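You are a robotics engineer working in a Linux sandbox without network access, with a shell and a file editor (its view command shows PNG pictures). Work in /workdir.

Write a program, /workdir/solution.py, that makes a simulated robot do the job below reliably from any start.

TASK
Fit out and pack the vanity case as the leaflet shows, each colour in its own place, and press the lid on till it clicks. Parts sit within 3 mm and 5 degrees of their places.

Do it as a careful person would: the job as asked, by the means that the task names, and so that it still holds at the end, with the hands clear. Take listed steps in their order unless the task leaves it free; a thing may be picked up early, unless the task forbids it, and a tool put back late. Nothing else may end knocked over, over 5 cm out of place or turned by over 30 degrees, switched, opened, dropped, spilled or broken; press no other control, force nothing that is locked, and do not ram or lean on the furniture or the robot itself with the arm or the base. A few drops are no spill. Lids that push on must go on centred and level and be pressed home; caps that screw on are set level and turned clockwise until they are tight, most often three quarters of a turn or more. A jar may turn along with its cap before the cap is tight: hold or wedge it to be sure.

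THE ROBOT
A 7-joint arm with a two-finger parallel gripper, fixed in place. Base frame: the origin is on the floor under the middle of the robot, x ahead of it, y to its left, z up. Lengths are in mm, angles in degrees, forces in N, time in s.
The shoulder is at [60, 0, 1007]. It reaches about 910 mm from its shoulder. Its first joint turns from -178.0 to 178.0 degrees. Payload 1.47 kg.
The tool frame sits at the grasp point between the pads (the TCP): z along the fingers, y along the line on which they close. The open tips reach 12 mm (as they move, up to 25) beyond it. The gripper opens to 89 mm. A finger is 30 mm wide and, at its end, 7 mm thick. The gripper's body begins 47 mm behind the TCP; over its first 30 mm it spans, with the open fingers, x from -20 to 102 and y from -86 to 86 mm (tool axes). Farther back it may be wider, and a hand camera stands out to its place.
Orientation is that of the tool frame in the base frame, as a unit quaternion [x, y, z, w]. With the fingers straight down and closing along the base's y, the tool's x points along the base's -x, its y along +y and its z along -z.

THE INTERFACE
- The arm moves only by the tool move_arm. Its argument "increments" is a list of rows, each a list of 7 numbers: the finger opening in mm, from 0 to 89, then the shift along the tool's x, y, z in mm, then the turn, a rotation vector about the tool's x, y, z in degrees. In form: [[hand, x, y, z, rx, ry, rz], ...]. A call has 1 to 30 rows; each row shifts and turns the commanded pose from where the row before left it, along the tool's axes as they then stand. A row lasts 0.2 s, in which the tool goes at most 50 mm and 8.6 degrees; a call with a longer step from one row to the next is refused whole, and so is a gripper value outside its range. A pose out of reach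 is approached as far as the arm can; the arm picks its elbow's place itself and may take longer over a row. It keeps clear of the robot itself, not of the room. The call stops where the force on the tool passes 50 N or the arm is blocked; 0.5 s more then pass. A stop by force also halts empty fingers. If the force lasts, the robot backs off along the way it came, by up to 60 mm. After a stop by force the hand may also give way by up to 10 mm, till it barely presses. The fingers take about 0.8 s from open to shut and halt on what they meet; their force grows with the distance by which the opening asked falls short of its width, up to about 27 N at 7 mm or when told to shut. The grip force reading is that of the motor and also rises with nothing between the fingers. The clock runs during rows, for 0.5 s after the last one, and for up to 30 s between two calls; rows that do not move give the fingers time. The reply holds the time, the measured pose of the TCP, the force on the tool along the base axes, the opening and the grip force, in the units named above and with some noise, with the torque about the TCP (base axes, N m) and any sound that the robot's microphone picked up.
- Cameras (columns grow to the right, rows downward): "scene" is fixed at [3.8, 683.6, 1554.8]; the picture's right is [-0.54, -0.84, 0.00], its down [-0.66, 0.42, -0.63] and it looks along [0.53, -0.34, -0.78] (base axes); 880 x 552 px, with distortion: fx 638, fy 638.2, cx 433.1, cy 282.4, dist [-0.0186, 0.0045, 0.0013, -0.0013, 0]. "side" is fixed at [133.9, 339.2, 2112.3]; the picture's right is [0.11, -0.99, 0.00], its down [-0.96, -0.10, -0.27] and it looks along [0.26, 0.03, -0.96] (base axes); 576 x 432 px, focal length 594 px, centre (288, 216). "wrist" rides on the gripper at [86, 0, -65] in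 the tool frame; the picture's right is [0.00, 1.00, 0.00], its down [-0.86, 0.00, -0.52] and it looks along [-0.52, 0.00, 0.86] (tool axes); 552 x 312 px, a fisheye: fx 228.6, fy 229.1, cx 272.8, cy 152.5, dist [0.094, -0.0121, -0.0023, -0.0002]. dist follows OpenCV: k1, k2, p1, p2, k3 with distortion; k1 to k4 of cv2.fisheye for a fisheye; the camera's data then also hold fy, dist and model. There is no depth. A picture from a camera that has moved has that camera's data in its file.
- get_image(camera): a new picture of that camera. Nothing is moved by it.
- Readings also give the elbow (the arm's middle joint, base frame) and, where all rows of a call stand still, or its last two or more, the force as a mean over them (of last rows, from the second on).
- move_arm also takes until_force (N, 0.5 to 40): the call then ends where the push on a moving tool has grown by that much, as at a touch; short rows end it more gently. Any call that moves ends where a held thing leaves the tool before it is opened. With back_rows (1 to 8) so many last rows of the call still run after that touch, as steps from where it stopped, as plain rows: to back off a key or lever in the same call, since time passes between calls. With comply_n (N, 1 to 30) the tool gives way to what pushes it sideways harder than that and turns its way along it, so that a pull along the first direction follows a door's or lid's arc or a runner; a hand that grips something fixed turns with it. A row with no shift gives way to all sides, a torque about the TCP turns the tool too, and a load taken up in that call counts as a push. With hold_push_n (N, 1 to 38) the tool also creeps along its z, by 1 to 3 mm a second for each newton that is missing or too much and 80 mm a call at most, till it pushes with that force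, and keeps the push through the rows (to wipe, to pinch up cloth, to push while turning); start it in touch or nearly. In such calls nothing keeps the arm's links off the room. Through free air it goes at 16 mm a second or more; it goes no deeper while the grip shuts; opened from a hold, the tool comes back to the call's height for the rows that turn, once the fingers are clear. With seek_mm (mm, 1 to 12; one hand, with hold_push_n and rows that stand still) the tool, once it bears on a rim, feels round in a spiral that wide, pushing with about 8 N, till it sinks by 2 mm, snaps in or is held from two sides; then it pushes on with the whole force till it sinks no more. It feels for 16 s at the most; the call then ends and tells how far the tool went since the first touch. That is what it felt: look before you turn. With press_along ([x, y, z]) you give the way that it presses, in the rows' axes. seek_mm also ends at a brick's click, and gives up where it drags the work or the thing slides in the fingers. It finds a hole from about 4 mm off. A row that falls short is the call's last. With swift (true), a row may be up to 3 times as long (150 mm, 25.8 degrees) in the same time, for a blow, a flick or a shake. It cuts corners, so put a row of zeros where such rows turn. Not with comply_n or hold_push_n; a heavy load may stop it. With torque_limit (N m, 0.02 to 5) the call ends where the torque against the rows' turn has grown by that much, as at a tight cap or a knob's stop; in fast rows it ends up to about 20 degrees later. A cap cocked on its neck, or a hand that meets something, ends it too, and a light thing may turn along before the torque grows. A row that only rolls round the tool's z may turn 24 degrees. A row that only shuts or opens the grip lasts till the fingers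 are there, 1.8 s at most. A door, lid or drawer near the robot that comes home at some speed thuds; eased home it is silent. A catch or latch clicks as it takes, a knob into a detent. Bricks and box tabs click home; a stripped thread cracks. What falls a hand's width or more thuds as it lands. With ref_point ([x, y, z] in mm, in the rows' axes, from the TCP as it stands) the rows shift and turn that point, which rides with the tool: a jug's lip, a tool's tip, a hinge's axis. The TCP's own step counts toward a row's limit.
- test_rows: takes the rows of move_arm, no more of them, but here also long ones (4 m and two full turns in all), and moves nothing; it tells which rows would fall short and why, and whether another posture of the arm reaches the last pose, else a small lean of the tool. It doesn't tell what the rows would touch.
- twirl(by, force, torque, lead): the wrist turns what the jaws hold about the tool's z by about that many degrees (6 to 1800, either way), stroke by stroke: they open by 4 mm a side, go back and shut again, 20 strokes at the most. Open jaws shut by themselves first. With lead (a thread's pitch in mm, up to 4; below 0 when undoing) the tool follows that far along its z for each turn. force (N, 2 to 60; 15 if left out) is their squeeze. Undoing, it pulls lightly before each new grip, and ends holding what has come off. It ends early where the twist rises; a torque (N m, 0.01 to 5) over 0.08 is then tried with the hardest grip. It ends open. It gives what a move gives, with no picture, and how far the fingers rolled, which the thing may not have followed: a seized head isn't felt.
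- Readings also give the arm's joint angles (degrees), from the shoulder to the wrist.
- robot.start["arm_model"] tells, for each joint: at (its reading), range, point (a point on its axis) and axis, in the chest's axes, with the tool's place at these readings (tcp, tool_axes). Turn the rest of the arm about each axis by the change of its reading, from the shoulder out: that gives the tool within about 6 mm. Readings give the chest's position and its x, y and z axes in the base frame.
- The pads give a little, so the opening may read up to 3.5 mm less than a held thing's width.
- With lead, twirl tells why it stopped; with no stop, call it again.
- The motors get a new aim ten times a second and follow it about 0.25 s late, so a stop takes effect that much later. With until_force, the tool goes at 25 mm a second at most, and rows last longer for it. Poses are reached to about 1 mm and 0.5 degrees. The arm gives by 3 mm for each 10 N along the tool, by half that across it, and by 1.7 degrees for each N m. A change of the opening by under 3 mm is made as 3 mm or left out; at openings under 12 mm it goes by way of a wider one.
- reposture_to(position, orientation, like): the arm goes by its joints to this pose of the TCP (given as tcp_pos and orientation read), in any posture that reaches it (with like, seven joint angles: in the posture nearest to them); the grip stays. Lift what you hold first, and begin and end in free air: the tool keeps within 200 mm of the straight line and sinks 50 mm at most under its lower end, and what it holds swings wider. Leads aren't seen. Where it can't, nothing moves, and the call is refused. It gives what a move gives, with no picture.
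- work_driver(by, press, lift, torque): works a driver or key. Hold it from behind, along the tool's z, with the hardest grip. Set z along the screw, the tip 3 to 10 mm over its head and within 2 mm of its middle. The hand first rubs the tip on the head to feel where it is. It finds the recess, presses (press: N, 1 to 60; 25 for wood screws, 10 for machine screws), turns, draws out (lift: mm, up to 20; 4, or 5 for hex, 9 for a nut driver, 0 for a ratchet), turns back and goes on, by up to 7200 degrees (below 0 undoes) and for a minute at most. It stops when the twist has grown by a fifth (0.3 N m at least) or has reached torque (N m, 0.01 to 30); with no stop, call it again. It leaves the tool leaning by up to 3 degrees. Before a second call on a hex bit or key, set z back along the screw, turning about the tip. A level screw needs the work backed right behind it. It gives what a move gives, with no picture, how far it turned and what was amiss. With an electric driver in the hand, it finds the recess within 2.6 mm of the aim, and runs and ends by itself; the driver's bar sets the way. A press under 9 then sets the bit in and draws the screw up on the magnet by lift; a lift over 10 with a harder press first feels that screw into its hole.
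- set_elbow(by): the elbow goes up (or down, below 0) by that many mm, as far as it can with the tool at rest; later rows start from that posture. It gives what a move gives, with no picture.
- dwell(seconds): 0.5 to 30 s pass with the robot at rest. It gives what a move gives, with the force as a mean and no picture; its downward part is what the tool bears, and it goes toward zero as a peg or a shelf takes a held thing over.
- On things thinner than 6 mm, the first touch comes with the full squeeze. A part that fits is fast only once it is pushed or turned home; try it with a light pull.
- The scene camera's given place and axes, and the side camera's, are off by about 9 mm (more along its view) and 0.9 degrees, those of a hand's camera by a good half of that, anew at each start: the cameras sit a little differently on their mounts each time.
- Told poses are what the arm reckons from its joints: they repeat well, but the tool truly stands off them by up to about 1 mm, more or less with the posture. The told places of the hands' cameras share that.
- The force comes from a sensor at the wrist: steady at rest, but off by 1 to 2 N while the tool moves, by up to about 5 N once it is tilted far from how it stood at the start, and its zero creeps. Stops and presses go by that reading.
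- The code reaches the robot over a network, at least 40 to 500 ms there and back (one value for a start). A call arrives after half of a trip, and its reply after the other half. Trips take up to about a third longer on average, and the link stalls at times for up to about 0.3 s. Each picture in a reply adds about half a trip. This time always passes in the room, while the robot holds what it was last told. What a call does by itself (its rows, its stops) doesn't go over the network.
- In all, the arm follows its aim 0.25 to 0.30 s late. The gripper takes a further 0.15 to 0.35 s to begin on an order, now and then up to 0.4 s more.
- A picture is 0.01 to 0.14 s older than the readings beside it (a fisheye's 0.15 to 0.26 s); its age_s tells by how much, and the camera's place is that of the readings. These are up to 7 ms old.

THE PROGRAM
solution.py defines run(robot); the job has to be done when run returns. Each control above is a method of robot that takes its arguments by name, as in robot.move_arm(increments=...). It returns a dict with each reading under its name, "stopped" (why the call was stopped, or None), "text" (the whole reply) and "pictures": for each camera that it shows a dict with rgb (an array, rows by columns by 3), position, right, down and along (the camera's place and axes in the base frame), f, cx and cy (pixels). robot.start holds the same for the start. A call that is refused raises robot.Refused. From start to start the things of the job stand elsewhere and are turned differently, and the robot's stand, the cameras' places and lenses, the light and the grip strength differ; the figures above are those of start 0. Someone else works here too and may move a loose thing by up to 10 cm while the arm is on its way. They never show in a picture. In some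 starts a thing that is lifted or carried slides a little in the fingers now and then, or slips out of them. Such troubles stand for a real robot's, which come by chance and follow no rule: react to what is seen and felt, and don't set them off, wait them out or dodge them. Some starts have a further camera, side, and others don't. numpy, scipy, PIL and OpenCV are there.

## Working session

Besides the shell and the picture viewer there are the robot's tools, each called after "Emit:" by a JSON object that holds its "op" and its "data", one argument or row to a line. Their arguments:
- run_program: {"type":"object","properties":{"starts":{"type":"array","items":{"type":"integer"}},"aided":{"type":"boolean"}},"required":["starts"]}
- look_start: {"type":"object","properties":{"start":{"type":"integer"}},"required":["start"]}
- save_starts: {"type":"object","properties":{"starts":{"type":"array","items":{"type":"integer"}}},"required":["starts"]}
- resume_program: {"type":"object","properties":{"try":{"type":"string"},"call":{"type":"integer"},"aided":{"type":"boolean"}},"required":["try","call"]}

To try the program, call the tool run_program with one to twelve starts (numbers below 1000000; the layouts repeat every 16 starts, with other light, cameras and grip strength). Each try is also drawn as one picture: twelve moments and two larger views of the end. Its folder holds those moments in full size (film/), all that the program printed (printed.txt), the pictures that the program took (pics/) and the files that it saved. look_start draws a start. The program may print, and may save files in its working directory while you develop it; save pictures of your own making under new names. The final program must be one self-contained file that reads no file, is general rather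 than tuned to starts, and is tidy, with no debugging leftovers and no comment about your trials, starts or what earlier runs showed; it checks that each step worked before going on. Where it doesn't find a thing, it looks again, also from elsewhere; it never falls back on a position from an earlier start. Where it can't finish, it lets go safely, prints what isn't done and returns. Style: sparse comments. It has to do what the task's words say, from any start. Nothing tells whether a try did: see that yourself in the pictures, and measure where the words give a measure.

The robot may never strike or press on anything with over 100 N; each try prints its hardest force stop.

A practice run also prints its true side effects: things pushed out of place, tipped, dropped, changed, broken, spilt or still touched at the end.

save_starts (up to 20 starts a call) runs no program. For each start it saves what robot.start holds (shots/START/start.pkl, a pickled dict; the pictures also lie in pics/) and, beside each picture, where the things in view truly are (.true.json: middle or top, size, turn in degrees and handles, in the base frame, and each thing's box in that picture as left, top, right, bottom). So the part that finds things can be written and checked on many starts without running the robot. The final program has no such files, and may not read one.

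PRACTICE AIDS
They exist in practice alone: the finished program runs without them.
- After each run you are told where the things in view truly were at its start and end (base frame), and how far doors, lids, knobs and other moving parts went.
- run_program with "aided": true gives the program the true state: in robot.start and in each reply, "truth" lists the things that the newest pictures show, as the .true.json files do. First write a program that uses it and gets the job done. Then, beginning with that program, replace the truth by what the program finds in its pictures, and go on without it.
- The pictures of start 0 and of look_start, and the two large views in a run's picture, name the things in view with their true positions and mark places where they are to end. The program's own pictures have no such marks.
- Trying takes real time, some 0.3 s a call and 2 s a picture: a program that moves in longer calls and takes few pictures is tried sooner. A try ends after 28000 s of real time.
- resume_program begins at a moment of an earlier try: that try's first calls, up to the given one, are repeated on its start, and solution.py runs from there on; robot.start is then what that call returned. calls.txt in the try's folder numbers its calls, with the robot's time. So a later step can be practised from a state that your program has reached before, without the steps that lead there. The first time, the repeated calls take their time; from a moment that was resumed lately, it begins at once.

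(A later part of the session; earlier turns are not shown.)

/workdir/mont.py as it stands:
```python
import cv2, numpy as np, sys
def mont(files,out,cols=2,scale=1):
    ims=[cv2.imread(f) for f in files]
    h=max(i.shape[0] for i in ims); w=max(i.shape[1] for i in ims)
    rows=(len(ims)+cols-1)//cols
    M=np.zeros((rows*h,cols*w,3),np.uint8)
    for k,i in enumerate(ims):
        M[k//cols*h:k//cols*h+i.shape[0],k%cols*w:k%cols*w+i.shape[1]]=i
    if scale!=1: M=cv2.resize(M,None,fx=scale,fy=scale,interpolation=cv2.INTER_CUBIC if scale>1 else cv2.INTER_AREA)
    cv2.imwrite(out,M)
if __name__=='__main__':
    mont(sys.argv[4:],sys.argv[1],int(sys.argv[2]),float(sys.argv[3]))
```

View /workdir/runs/003_start0/film.png

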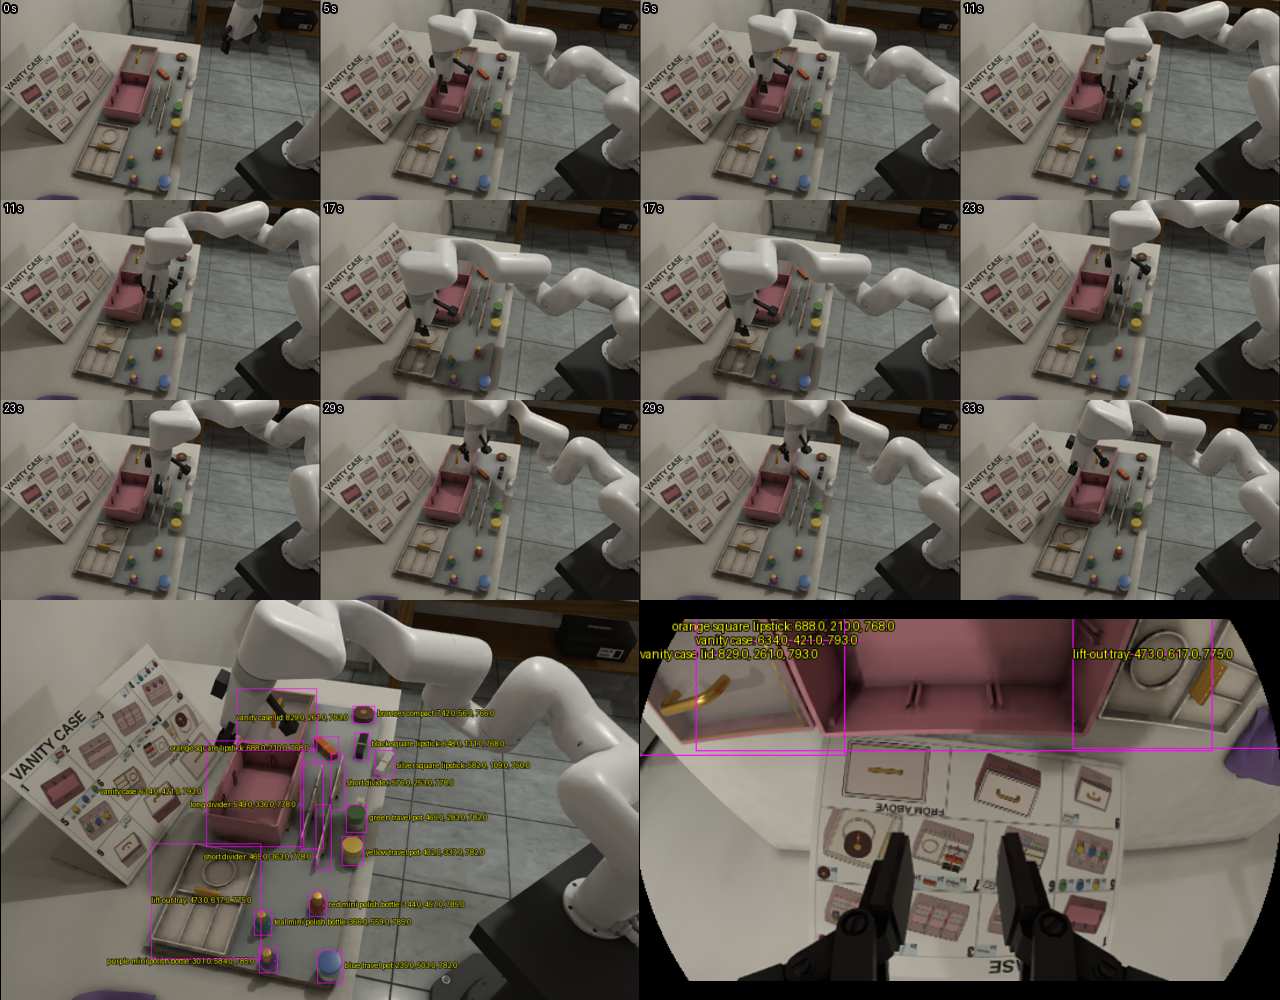

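```bash
cd /workdir; ls runs/003_start0/pics/*.png | xargs -n1 basename | tr '\n' ' '; P=runs/003_start0/pics; python3 mont.py v/a.png 2 1.7 $P/003_wrist.png $P/006_wrist.png $P/008_wrist.png $P/010_wrist.png $P/013_wrist.png $P/015_wrist.png; L=($(ls $P/*wrist.png)); python3 mont.py v/b.png 2 1.7 ${L[7]} ${L[8]} ${L[11]} ${L[13]} ${L[16]} ${L[17]}
```

```text
000_scene.png 000_side.png 000_wrist.png 003_wrist.png 006_wrist.png 008_wrist.png 010_wrist.png 013_wrist.png 015_wrist.png 017_wrist.png 020_wrist.png 022_wrist.png 024_wrist.png 026_wrist.png 029_wrist.png 031_wrist.png 033_wrist.png 035_wrist.png 038_wrist.png 040_wrist.png 042_wrist.png 
```

View /workdir/v/a.png

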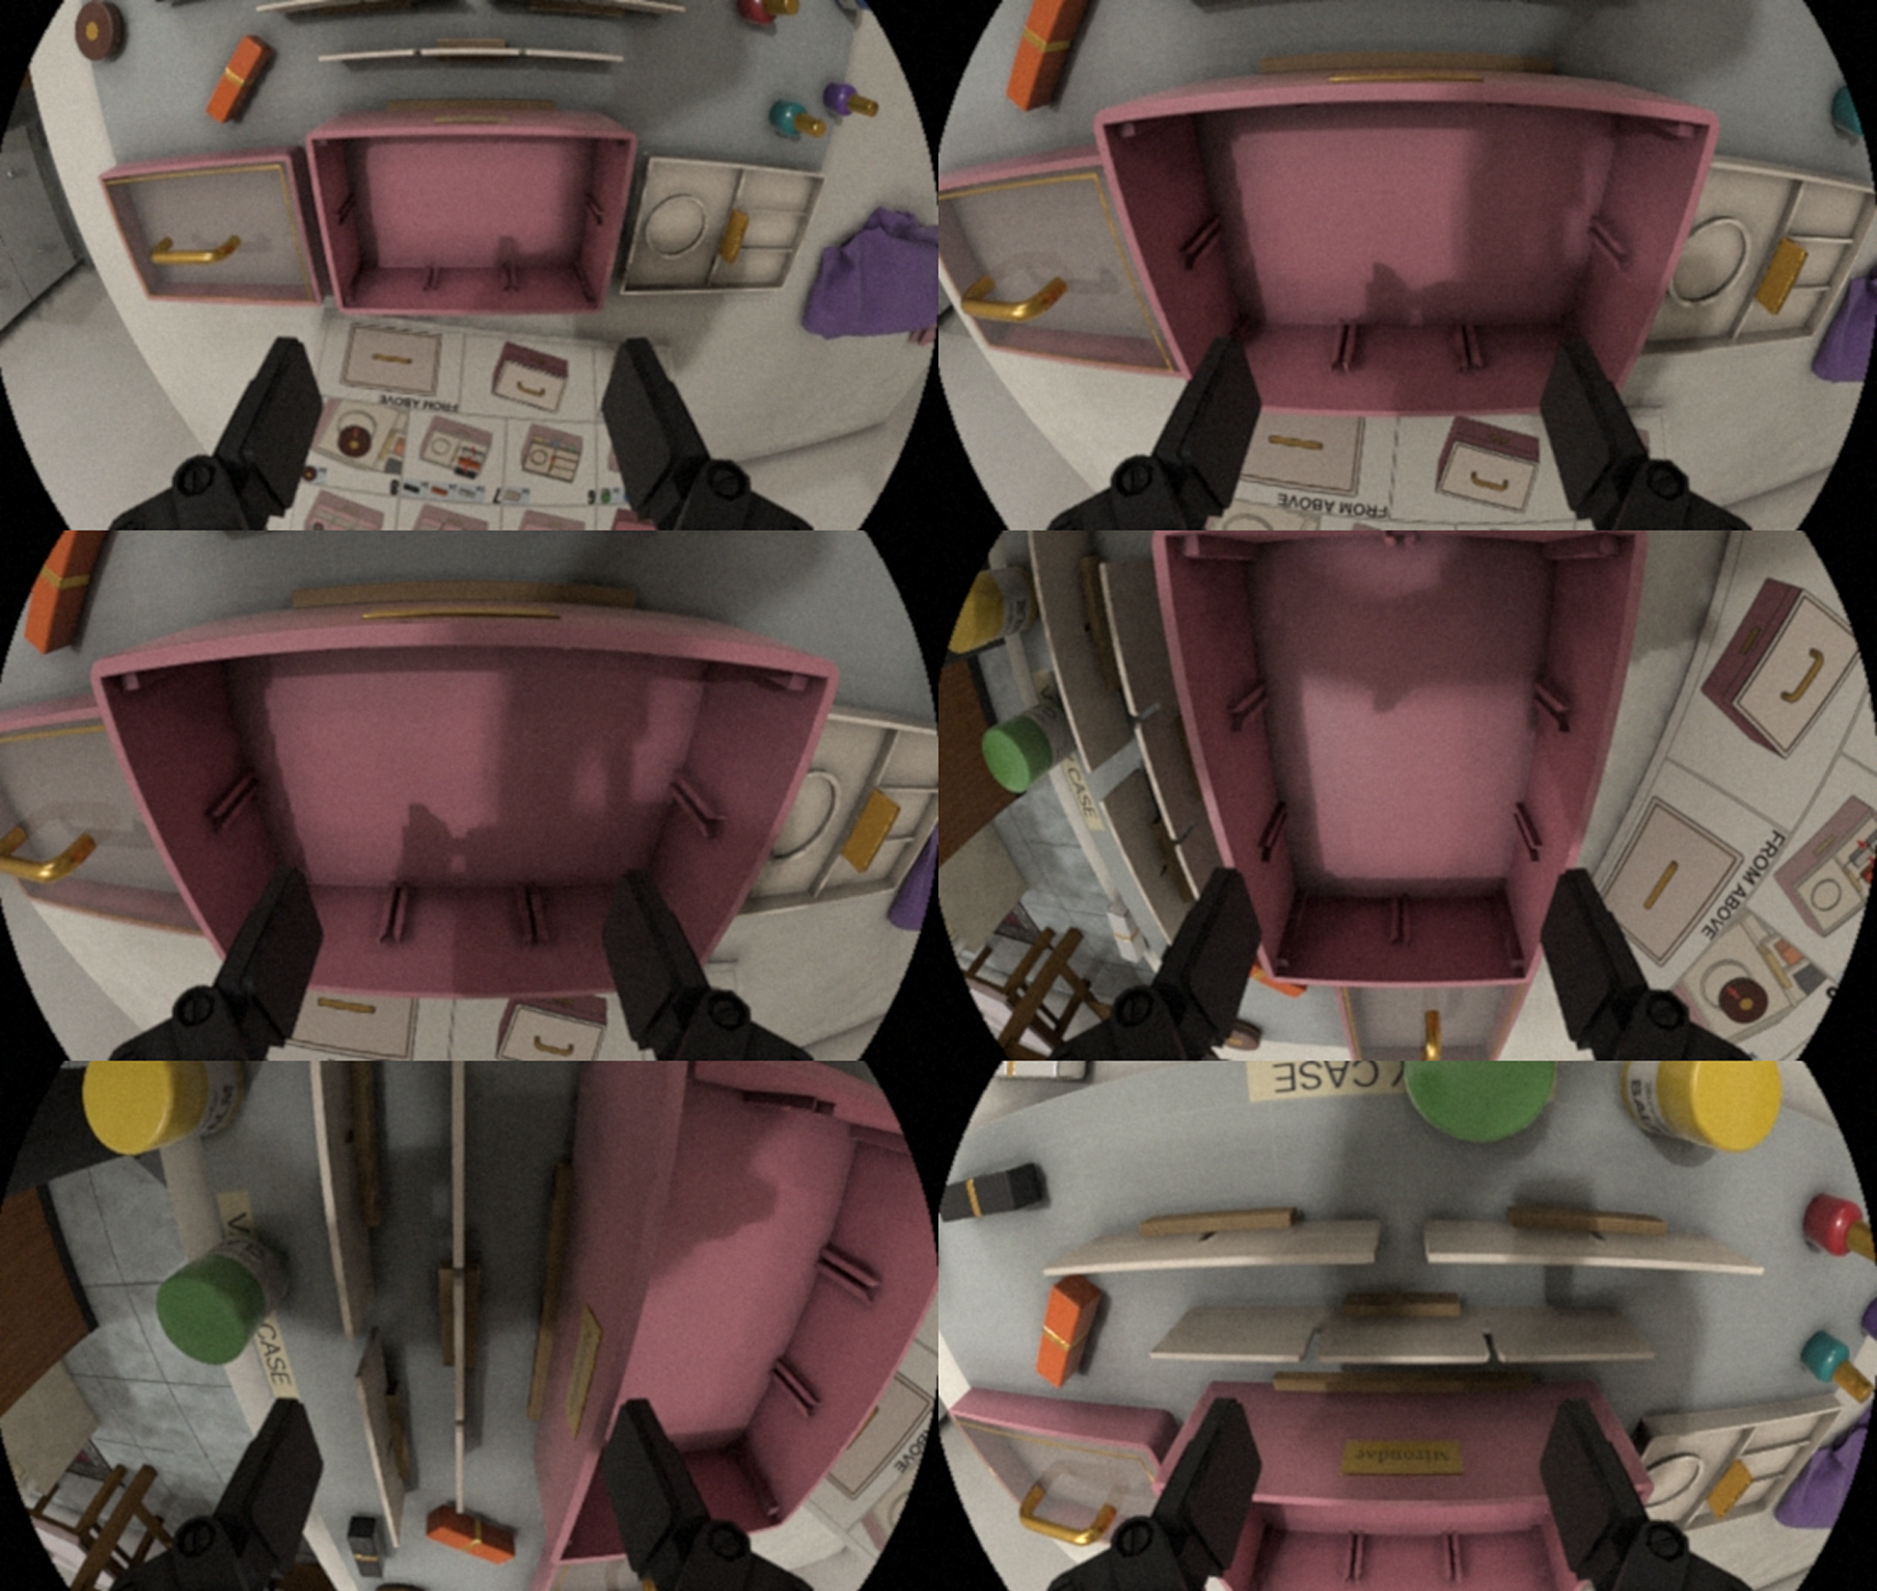

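View /workdir/v/b.png

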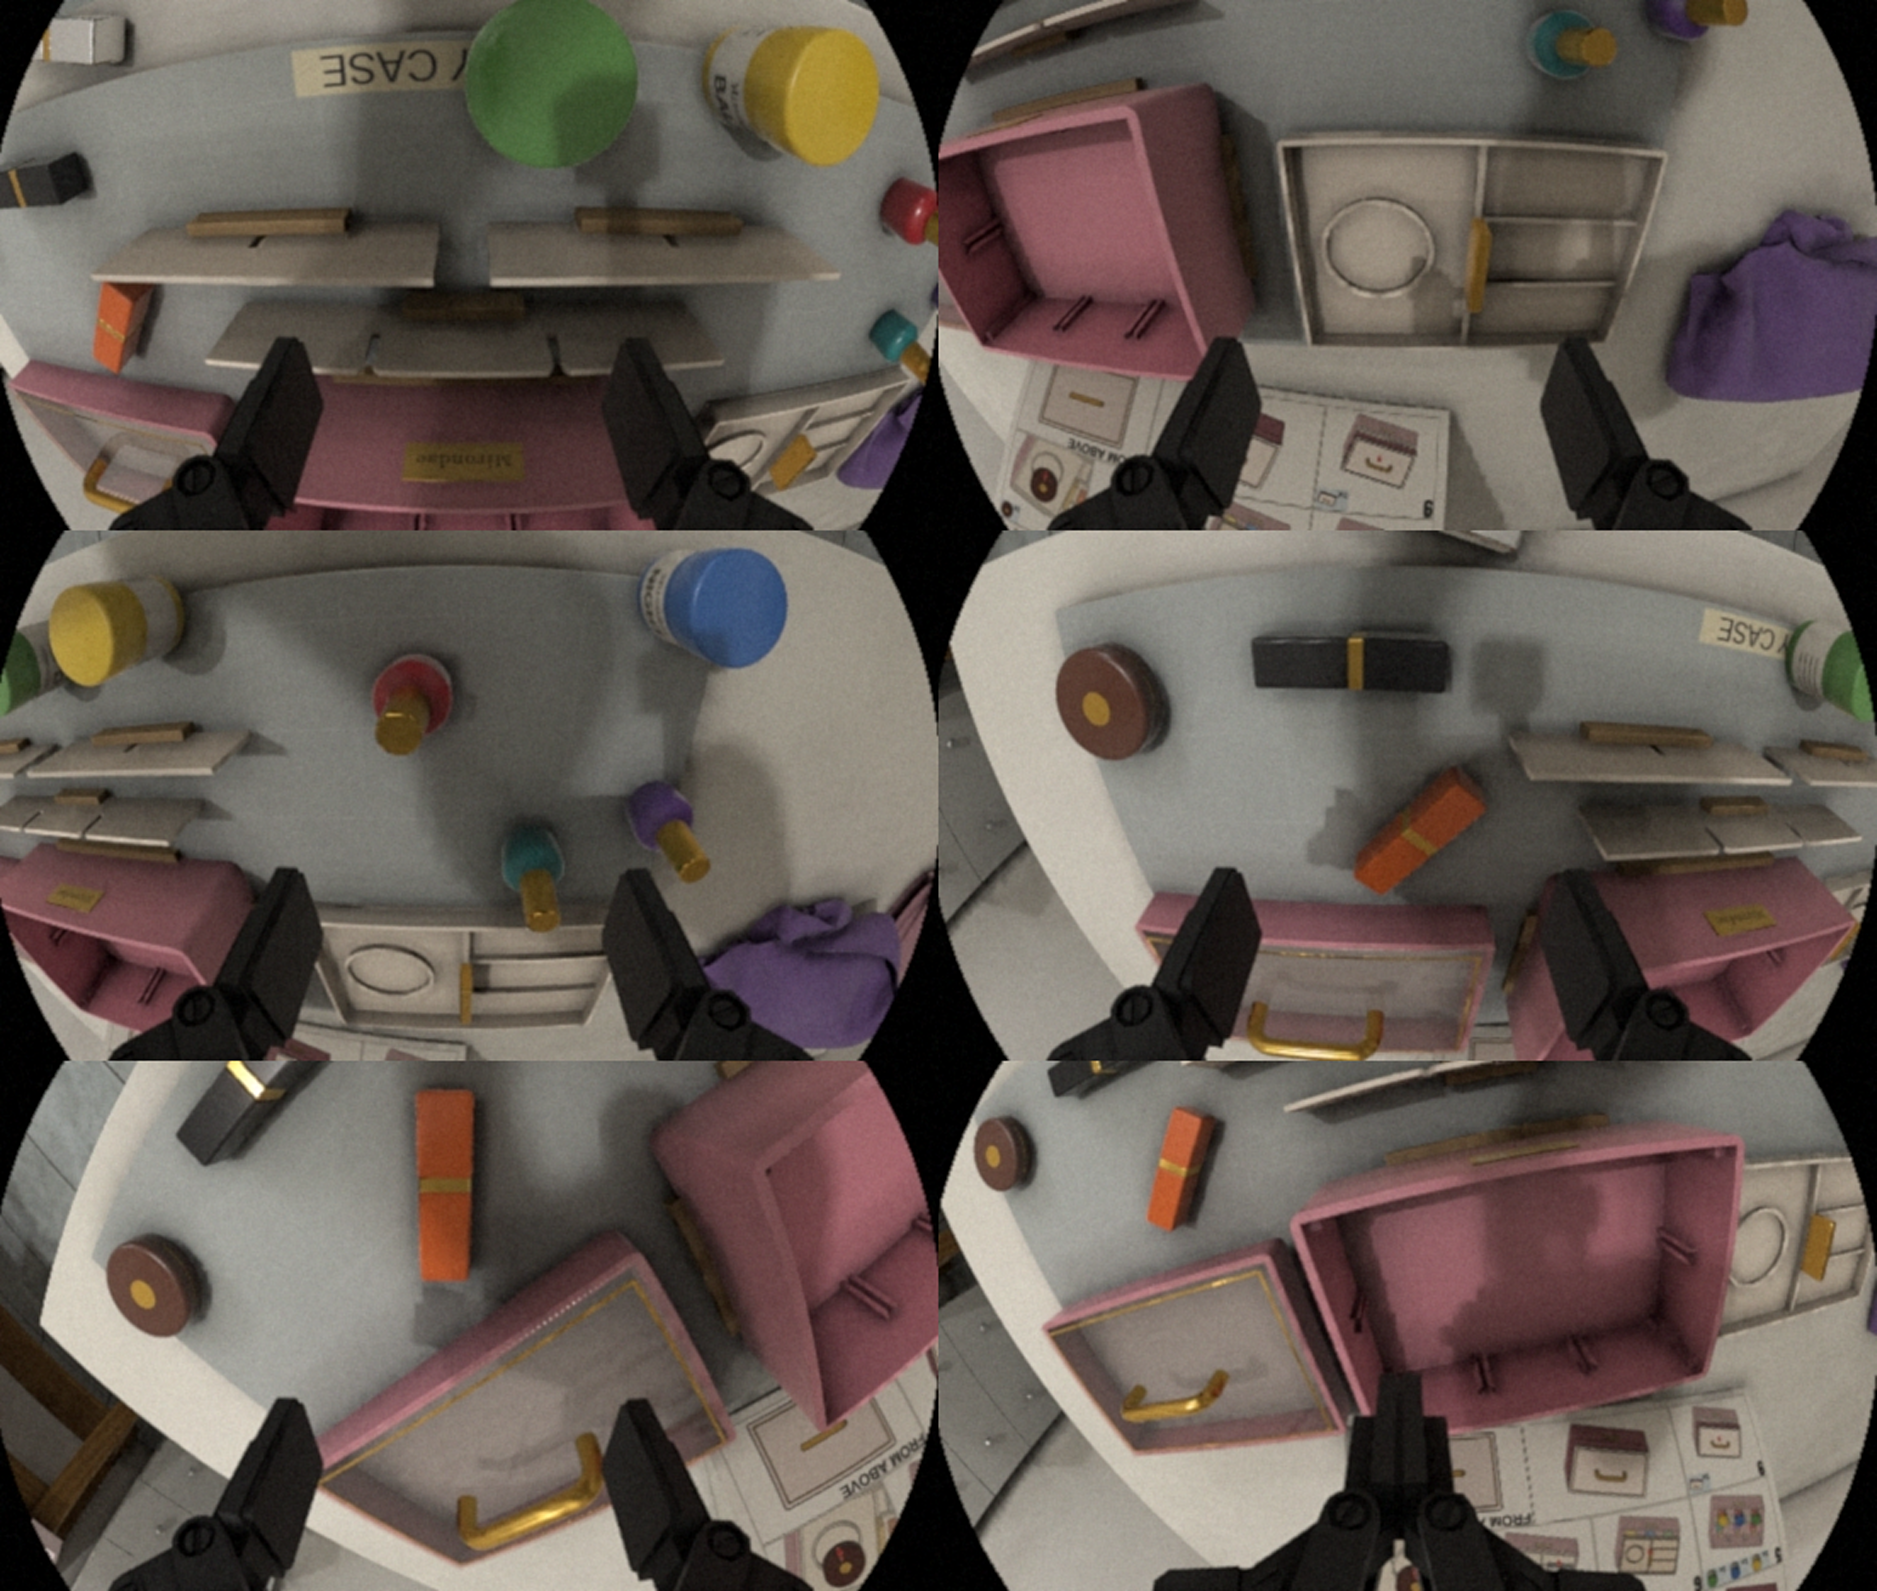

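```bash
cd /workdir; mkdir -p dev; cat > dev/base.py <<'E'
import numpy as np, time, pickle
from scipy.spatial.transform import Rotation as Rot
def down(yaw, pitch=0, roll=0):
    a=np.radians(yaw)
    x=np.array([np.cos(a),np.sin(a),0]); z=np.array([0,0,-1.0])
    return np.column_stack([x,np.cross(z,x),z])@Rot.from_euler('YX',[pitch,roll],degrees=True).as_matrix()
class A:
    def __init__(s,robot):
        s.robot=robot; s.r=robot.start; s.g=89; s.log=[]
        ld=[t for t in s.r['truth'] if t['name']=='long divider'][0]
        s.yaw=ld['yaw']; a=np.radians(s.yaw); s.U=np.array([np.cos(a),np.sin(a),0]); s.V=np.array([-np.sin(a),np.cos(a),0])
        s.O=np.array(ld['centre'])+120*s.V; s.O[2]=758
        s.B=np.column_stack([s.U,s.V,[0,0,1]])
        s.sync()
    def sync(s):
        s.p=np.array(s.r['tcp_pos']); s.R=Rot.from_quat(s.r['orientation']).as_matrix()
    def loc(s,p): return s.B.T@(np.array(p)-s.O)
    def show(s,tag=''):
        r=s.r; Rm=Rot.from_quat(r['orientation']).as_matrix()
        print(tag,'t',r['clock'],'at',s.loc(r['tcp_pos']).round(1),'err',(s.B.T@(np.array(r['tcp_pos'])-s.p)).round(1),Rot.from_matrix(Rm@s.R.T).as_rotvec(degrees=True).round(2),'F',(s.B.T@r['contact_force']).round(1),'M',(s.B.T@r['moment']).round(2),'g',r['grip_width'],r['grip_force'],np.round(r['joint angles']).astype(int),r['stopped'] or '', {k:v for k,v in r.items() if k not in ('stopped','text','clock','tcp_pos','orientation','contact_force','moment','grip_width','grip_force','joint angles','elbow','chest position','chest axes','pictures','truth',"joints allow a turn about the tool's z of")} or '')
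    def go(s,u,v,z,yaw,pitch=0,roll=0,g=None,step=40,still=0,**kw):
        p=s.O+s.B@[u,v,z]; R=down(s.yaw+yaw,pitch,roll)
        if g is not None: s.g=g
        rv=Rot.from_matrix(s.R.T@R).as_rotvec(degrees=True)
        n=int(max(np.linalg.norm(p-s.p)/step,np.linalg.norm(rv)/8))+1
        rows=[];Rc=s.R
        for i in range(n):
            rows.append([s.g,*(Rc.T@(p-s.p)/n),*(rv/n)]); Rc=Rc@Rot.from_rotvec(rv/n,degrees=True).as_matrix()
        rows+=[[s.g,0,0,0,0,0,0]]*still
        rows=[[float(x) for x in w] for w in rows]
        s.r=s.robot.move_arm(increments=rows,**kw); s.p=p; s.R=R
        s.show('go')
        if s.r['stopped']: s.sync()
        return s.r
    def grip(s,g,n=1):
        s.g=g; s.r=s.robot.move_arm(increments=[[g,0,0,0,0,0,0]]*n); s.show('grip')
    def wait(s,t=0.5):
        s.r=s.robot.dwell(seconds=t); s.show('dwell')
    def pic(s,cam='wrist'):
        q=s.robot.get_image(camera=cam); s.q=q
        s.log.append(dict(pic=q['pictures'][cam],cam=cam,r={k:v for k,v in s.r.items() if k!='pictures'},truth=q.get('truth')))
        pickle.dump(s.log,open('log.pkl','wb'))
        return q
    def truth(s,name,r=None):
        for t in (r or s.r)['truth']:
            if name in t['name']: print('   TRUE',t['name'],s.loc(t['centre']).round(1),t['yaw']-s.yaw,t['tilt'],t['foot_top_z'])
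E
cat dev/base.py > solution.py; cat >> solution.py <<'E'
def run(robot):
    a=A(robot)
    a.go(0,-100,250,180); a.wait(); a.wait(); a.wait(1)
    a.go(0,-100,250,90); a.wait(); a.pic()
    def look(*k,**kw):
        a.go(*k,still=3,**kw); a.pic()
    look(0,-60,120,90); a.wait()
    look(0,-50,100,90,20)
    look(0,0,110,90,30)
    look(60,0,110,90,20)
    look(-60,0,110,90,20)
    look(0,0,120,0,10)
    look(-40,0,100,0,10)
    look(-40,40,100,0,10)
    look(0,0,120,90,0)
    look(0,0,120,180,10)
    look(40,0,100,180,10)
    look(40,-40,100,180,10)
    look(0,-140,120,180,0)
    look(0,-140,120,200,0)
    look(0,-170,90,90,-10)
    look(-78,-190,70,90,0)
    look(0,-150,70,90,0)
    look(-250,-30,100,90,0)
    look(-250,-20,70,90,20)
    look(-250,25,80,0,10)
    look(-250,25,80,90,0)
    look(-250,25,80,180,10)
    look(-250,-100,100,90,0)
    look(-200,-170,100,90,0)
    look(0,-170,150,90,0)
    look(220,-190,80,90,0)
    look(320,-200,60,90,0)
    look(310,-20,110,90,20)
    look(310,20,110,0,20)
    look(310,-20,200,90,20)
    a.go(200,-100,200,90)
    a.pic('scene')
E
```

```text
(no output)
```

Emit:
{"op": "run_program", "data": {
  "starts": [5],
  "aided": true
}}

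```text
start 5: the program ran to its end; ended at 122 s after 70 calls; force stops 0; side effects: none; picture: runs/004_start5/film.png
truly, at the start (base frame, mm): long divider middle [443.0, 160.0, 778.0], turned -45.0 degrees; short divider middle [359.0, 187.0, 778.0], turned -45.0 degrees; short divider middle [470.0, 76.0, 778.0], turned -45.0 degrees; red mini polish bottle middle [293.0, 184.0, 785.0], turned 39.0 degrees; purple mini polish bottle middle [357.0, 97.0, 785.0], turned 31.0 degrees; teal mini polish bottle middle [298.0, 337.0, 785.0], turned 38.0 degrees; green travel pot middle [259.0, 252.0, 782.0], turned -45.0 degrees; blue travel pot middle [332.0, 266.0, 782.0], turned 127.0 degrees; yellow travel pot middle [209.0, 301.0, 782.0], turned -45.0 degrees; lift-out tray middle [367.0, 440.0, 775.0], turned -45.0 degrees; black square lipstick middle [481.0, -42.0, 766.0], turned 61.0 degrees; orange square lipstick middle [612.0, 25.0, 768.0], turned -43.0 degrees; silver square lipstick middle [554.0, -62.0, 768.0], turned 74.0 degrees; bronzer compact middle [594.0, -144.0, 766.0], turned -68.0 degrees; vanity case lid middle [762.0, 41.0, 793.0], turned -37.0 degrees; vanity case middle [528.0, 245.0, 793.0], turned -45.0 degrees
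truly, at the end (base frame, mm): long divider middle [443.0, 160.0, 778.0], turned -45.0 degrees; short divider middle [359.0, 187.0, 778.0], turned -45.0 degrees; short divider middle [470.0, 76.0, 778.0], turned -45.0 degrees; red mini polish bottle middle [293.0, 184.0, 785.0], turned 39.0 degrees; purple mini polish bottle middle [357.0, 97.0, 785.0], turned 31.0 degrees; teal mini polish bottle middle [298.0, 337.0, 785.0], turned 38.0 degrees; green travel pot middle [259.0, 252.0, 782.0], turned -45.0 degrees; blue travel pot middle [332.0, 266.0, 782.0], turned 127.0 degrees; yellow travel pot middle [209.0, 301.0, 782.0], turned -45.0 degrees; lift-out tray middle [367.0, 440.0, 775.0], turned -45.0 degrees; black square lipstick middle [481.0, -42.0, 766.0], turned 61.0 degrees; orange square lipstick middle [612.0, 25.0, 768.0], turned -43.0 degrees; silver square lipstick middle [554.0, -62.0, 768.0], turned 74.0 degrees; bronzer compact middle [594.0, -144.0, 766.0], turned -68.0 degrees; vanity case lid middle [762.0, 41.0, 793.0], turned -37.0 degrees; vanity case middle [528.0, 245.0, 793.0], turned -45.0 degrees
.14, 0.44, 0.12]}
go t 74.7 at [-250.4  -20.5   69.8] err [-0.4 -0.5 -0.2] [ 0.02 -0.2   0.03] F [0.1 0.1 0.2] M [-0.02  0.01  0.  ] g 88.8 0.1 [ 54   9   1 140 -18  12  27]  {'mean force': [0.1, 0.35, 0.51]}
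go t 79.3 at [-250.5   24.8   80. ] err [-0.5 -0.2  0. ] [-0.09 -0.26  0.28] F [-0.1 -0.2  0. ] M [ 0.03 -0.01  0.01] g 88.8 0.0 [ 70  24 -12 109  -7  50 107]  {'mean force': [-0.2, -0.02, 0.03]}
go t 84.0 at [-250.2   24.7   79.3] err [-0.2 -0.3 -0.7] [-0.23 -0.34  0.03] F [-0.4  0.2  0.2] M [-0.03 -0.04 -0.01] g 88.8 0.1 [ 50  22   6 111  -4  47  13]  {'mean force': [-0.14, 0.21, 0.24]}
go t 88.7 at [-250.5   24.5   80.2] err [-0.5 -0.5  0.2] [ 0.02 -0.45  0.02] F [0.1 0.1 0.5] M [-0.03  0.01  0.  ] g 88.8 0.1 [ 31  22  23 113   2  45 -84]  {'mean force': [0.01, 0.04, 0.55]}
go t 93.4 at [-249.9 -100.3   99.4] err [ 0.1 -0.3 -0.6] [-0.02 -0.26  0.13] F [-0.1  0.   0.1] M [-0.01 -0.01  0.  ] g 88.8 0.1 [ 40  -1  18 138   0  43  13]  {'mean force': [-0.01, 0.04, 0.11]}
go t 96.2 at [-200.3 -170.5   99.5] err [-0.3 -0.5 -0.5] [-0.12 -0.3   0.18] F [0.  0.4 0.2] M [-0.07  0.    0.  ] g 88.8 0.1 [ 39 -16  14 153   5  43   3]  {'mean force': [0.11, -0.07, 0.18]}
go t 99.6 at [  -0.3 -169.6  149.8] err [-0.3  0.4 -0.2] [-0.12 -0.3   0.18] F [-0.3  0.1  0.2] M [-0.03 -0.04  0.  ] g 88.8 0.1 [ 25 -15  -5 143  -2  52 -24]  {'mean force': [0.2, -0.05, 0.4]}
go t 103.2 at [ 220.5 -188.9   80.4] err [0.5 1.1 0.4] [-0.17 -0.19  0.18] F [-0.1  0.   0.5] M [-0.01 -0.02 -0.01] g 88.8 0.1 [ 12  15 -17 122   6  44 -55]  {'mean force': [0.1, -0.13, 0.25]}
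go t 106.0 at [ 320.5 -198.8   60.6] err [0.5 1.2 0.6] [-0.27 -0.24  0.13] F [-0.4 -0.2  0.3] M [ 0.02 -0.05  0.  ] g 88.8 0.0 [  4  30 -19 104  12  48 -66]  {'mean force': [0.03, -0.1, 0.28]}
go t 109.2 at [309.8 -18.8 110.9] err [-0.2  1.2  0.9] [ 0.02 -0.18 -0.01] F [0.1 0.2 0.3] M [-0.06  0.01  0.  ] g 88.8 0.1 [  3  36  -7  87  27  46 -64]  {'mean force': [0.42, 0.57, 0.44]}
go t 113.8 at [309.4  21.6 111.3] err [-0.6  1.6  1.3] [ 0.11 -0.36  0.27] F [-0.4 -0.4  0. ] M [ 0.05 -0.05  0.01] g 88.8 0.1 [ 35  51 -42  76  20  50  42]  {'mean force': [-0.27, 0.16, -0.12]}
go t 118.4 at [309.4 -18.8 201.2] err [-0.6  1.2  1.2] [ 0.11 -0.16  0.15] F [-0.2  0.1  0.4] M [-0.04 -0.04 -0.01] g 88.8 0.0 [  7  32 -14  81  27  58 -62]  {'mean force': [-0.03, 0.35, 0.38]}
go t 121.0 at [199.8 -98.5 201. ] err [-0.2  1.5  1. ] [-0.04 -0.51  0.18] F [-0.3  0.6  0.3] M [-0.06 -0.04  0.  ] g 88.8 0.0 [ 20  14 -18 102   5  65 -45]
```

```bash
cd /workdir; head -24 runs/004_start5/printed.txt | cut -c1-200; ls runs/004_start5; P=runs/004_start5/pics; L=($(ls $P/*wrist.png)); python3 mont.py v/a.png 2 1.7 ${L[3]} ${L[4]} ${L[8]} ${L[9]} ${L[15]} ${L[16]}
```

```text
go t 2.0 at [  0.7 -99.8 250.1] err [0.7 0.2 0.1] [-0.02  0.26 -0.03] F [ 0.4 -0.1 -0.1] M [0.01 0.04 0.  ] g 88.8 0.1 [  62  -10  -36  119   -6   70 -106]  
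dwell t 3.4 at [-1.000e-01 -1.001e+02  2.501e+02] err [-0.1 -0.1  0.1] [-0.11  0.04  0.23] F [ 0.4 -0.1  0. ] M [0.03 0.06 0.  ] g 88.8 0.0 [  62  -10  -36  119   -6   70 -106]  {'mean force': [0.05, 
dwell t 4.8 at [-1.000e-01 -1.001e+02  2.500e+02] err [-0.1 -0.1  0. ] [-0.11  0.04  0.23] F [ 0.1 -0.2 -0.1] M [0.04 0.01 0.  ] g 88.8 0.1 [  62  -10  -36  119   -6   70 -106]  {'mean force': [0.03, 
dwell t 6.7 at [-1.000e-01 -1.001e+02  2.500e+02] err [-0.1 -0.1  0. ] [-0.11  0.04  0.23] F [ 0.2 -0.2  0.2] M [ 0.03  0.04 -0.01] g 88.8 0.0 [  62  -10  -36  119   -6   70 -106]  {'mean force': [0.0
go t 10.1 at [  -0.  -100.2  250.3] err [-0.  -0.2  0.3] [0.11 0.04 0.03] F [ 0.1 -0.1 -0.1] M [0.01 0.02 0.  ] g 88.8 0.1 [ 52  -9 -26 119  -4  69 -18]  
dwell t 11.5 at [  -0.  -100.2  250.3] err [-0.  -0.2  0.3] [0.11 0.04 0.03] F [-0.  -0.1  0.3] M [0.03 0.01 0.  ] g 88.8 0.0 [ 52  -9 -26 119  -4  69 -18]  {'mean force': [0.02, -0.06, 0.09]}
go t 14.4 at [ -0.8 -60.1 120.2] err [-0.8 -0.1  0.2] [0.11 0.04 0.03] F [ 0.1 -0.3  0. ] M [0.05 0.02 0.  ] g 88.8 0.0 [ 50   7 -25 124   4  49 -23]  {'mean force': [0.24, 0.09, -0.16]}
dwell t 16.6 at [ -0.7 -60.  120.2] err [-0.7 -0.   0.2] [0.11 0.04 0.03] F [-0.  -0.1  0. ] M [ 0.04 -0.01 -0.01] g 88.8 0.1 [ 50   7 -25 124   4  49 -23]  {'mean force': [-0.13, -0.16, 0.11]}
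go t 18.8 at [ -0.5 -50.1 100.3] err [-0.5 -0.1  0.3] [-0.06 -0.11  0.25] F [0.2 0.1 0.1] M [-0.02  0.04  0.01] g 88.8 0.1 [ 48   3 -23 141  23  19 -40]  {'mean force': [0.17, -0.08, 0.39]}
go t 21.4 at [ -0.4  -0.  110. ] err [-0.4 -0.   0. ] [ 0.07 -0.06 -0.2 ] F [0.1 0.1 0.3] M [-0.04  0.01  0.  ] g 88.8 0.0 [ 51   8 -21 135  52  12 -63]  {'mean force': [0.43, -0.22, 0.3]}
go t 24.0 at [ 59.8   0.2 109.8] err [-0.2  0.2 -0.2] [ 0.07  0.09 -0.19] F [-0.3  0.   0. ] M [-0.01 -0.04 -0.02] g 88.8 0.1 [ 49  15 -29 124  33  28 -50]  {'mean force': [0.02, 0.06, -0.04]}
go t 27.1 at [-60.6  -0.  110.3] err [-0.6 -0.   0.3] [ 0.1  -0.03 -0.09] F [-0.1 -0.1  0.3] M [ 0.01 -0.01  0.  ] g 88.8 0.2 [ 62   7 -28 134  20  21 -27]  {'mean force': [-0.19, 0.02, 0.25]}
go t 31.7 at [-9.000e-01 -1.000e-01  1.202e+02] err [-0.9 -0.1  0.2] [ 0.23 -0.15  0.08] F [-0.4 -0.4  0. ] M [ 0.04 -0.06  0.01] g 88.8 0.1 [ 75  21 -47 115   8  48  70]  {'mean force': [-0.43, 0.03,
go t 34.4 at [-40.3  -0.2 100.7] err [-0.3 -0.2  0.7] [ 0.23 -0.15  0.08] F [ 0.1 -0.2  0.1] M [0.04 0.01 0.  ] g 88.8 0.1 [ 80  22 -48 117   9  46  74]  {'mean force': [-0.24, 0.13, -0.07]}
go t 37.0 at [-40.2  39.6 100. ] err [-0.2 -0.4  0. ] [ 0.23 -0.15  0.08] F [-0.2 -0.5  0. ] M [ 0.08 -0.04  0.01] g 88.8 0.0 [ 75  29 -44 108  13  49  72]  {'mean force': [-0.17, 0.0, -0.1]}
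go t 41.6 at [ -0.4  -0.  120.3] err [-0.4 -0.   0.3] [ 0.15 -0.06 -0.23] F [-0.2  0.1 -0.1] M [-0.02 -0.02 -0.01] g 88.8 0.0 [ 52  18 -26 111  10  53 -24]  {'mean force': [-0.01, 0.11, -0.13]}
go t 46.3 at [-1.000e-01  1.000e-01  1.198e+02] err [-0.1  0.1 -0.2] [ 0.11 -0.23 -0.01] F [-0.4 -0.1  0.6] M [ 0.02 -0.06 -0.01] g 88.8 0.0 [  35   19  -12  107   16   58 -120]  {'mean force': [-0.27
go t 49.0 at [ 39.5   0.1 100. ] err [-0.5  0.1  0. ] [ 0.11 -0.23 -0.01] F [ 0.3 -0.   0.2] M [ 0.01  0.04 -0.01] g 88.8 0.0 [  33   24  -15  104   18   58 -126]  {'mean force': [0.21, -0.16, 0.1]}
go t 51.7 at [ 39.5 -39.7 100.2] err [-0.5  0.3  0.2] [ 0.11 -0.23 -0.01] F [-0.1 -0.2  0.2] M [ 0.03 -0.01 -0.01] g 88.8 0.0 [  33   18  -16  113   17   55 -127]  {'mean force': [-0.25, -0.08, 0.2]}
go t 54.5 at [  -0.4 -140.1  119.7] err [-0.4 -0.1 -0.3] [ 0.02 -0.26 -0.03] F [0.1 0.1 0.1] M [-0.01  0.01 -0.01] g 88.8 0.0 [  37   -7  -15  140   -3   46 -111]  {'mean force': [-0.26, 0.03, 0.05]}
go t 57.3 at [  -0.5 -140.   119.6] err [-0.5 -0.  -0.4] [ 0.06 -0.25 -0.07] F [-0.1  0.   0.1] M [ 0.01 -0.02  0.  ] g 88.8 0.2 [  38   -7  -16  140   -3   46 -131]  {'mean force': [-0.16, 0.07, 0.22
go t 62.4 at [   0.5 -169.6   89.5] err [ 0.5  0.4 -0.5] [-0.18 -0.01  0.22] F [-0.3 -0.1 -0.1] M [ 0.01 -0.04  0.  ] g 88.8 0.0 [ 31  -2  -9 139  -6  52 -20]  {'mean force': [-0.44, 0.12, -0.1]}
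go t 65.3 at [ -78.1 -189.7   69.7] err [-0.1  0.3 -0.3] [-0.11 -0.04  0.03] F [-0.1  0.1  0.3] M [-0.01 -0.01 -0.01] g 88.8 0.0 [ 38 -14  -7 157  -3  36 -12]  {'mean force': [-0.2, 0.34, 0.1]}
go t 68.1 at [-1.000e-01 -1.495e+02  7.030e+01] err [-0.1  0.5  0.3] [-0.17 -0.19  0.03] F [-0.2 -0.4  0.2] M [ 0.06 -0.03  0.01] g 88.8 0.0 [ 34  -2 -13 145  -1  37 -23]  {'mean force': [0.0, -0.03, 
calls.txt
film
film.png
log.pkl
pics
printed.txt
solution.py
```

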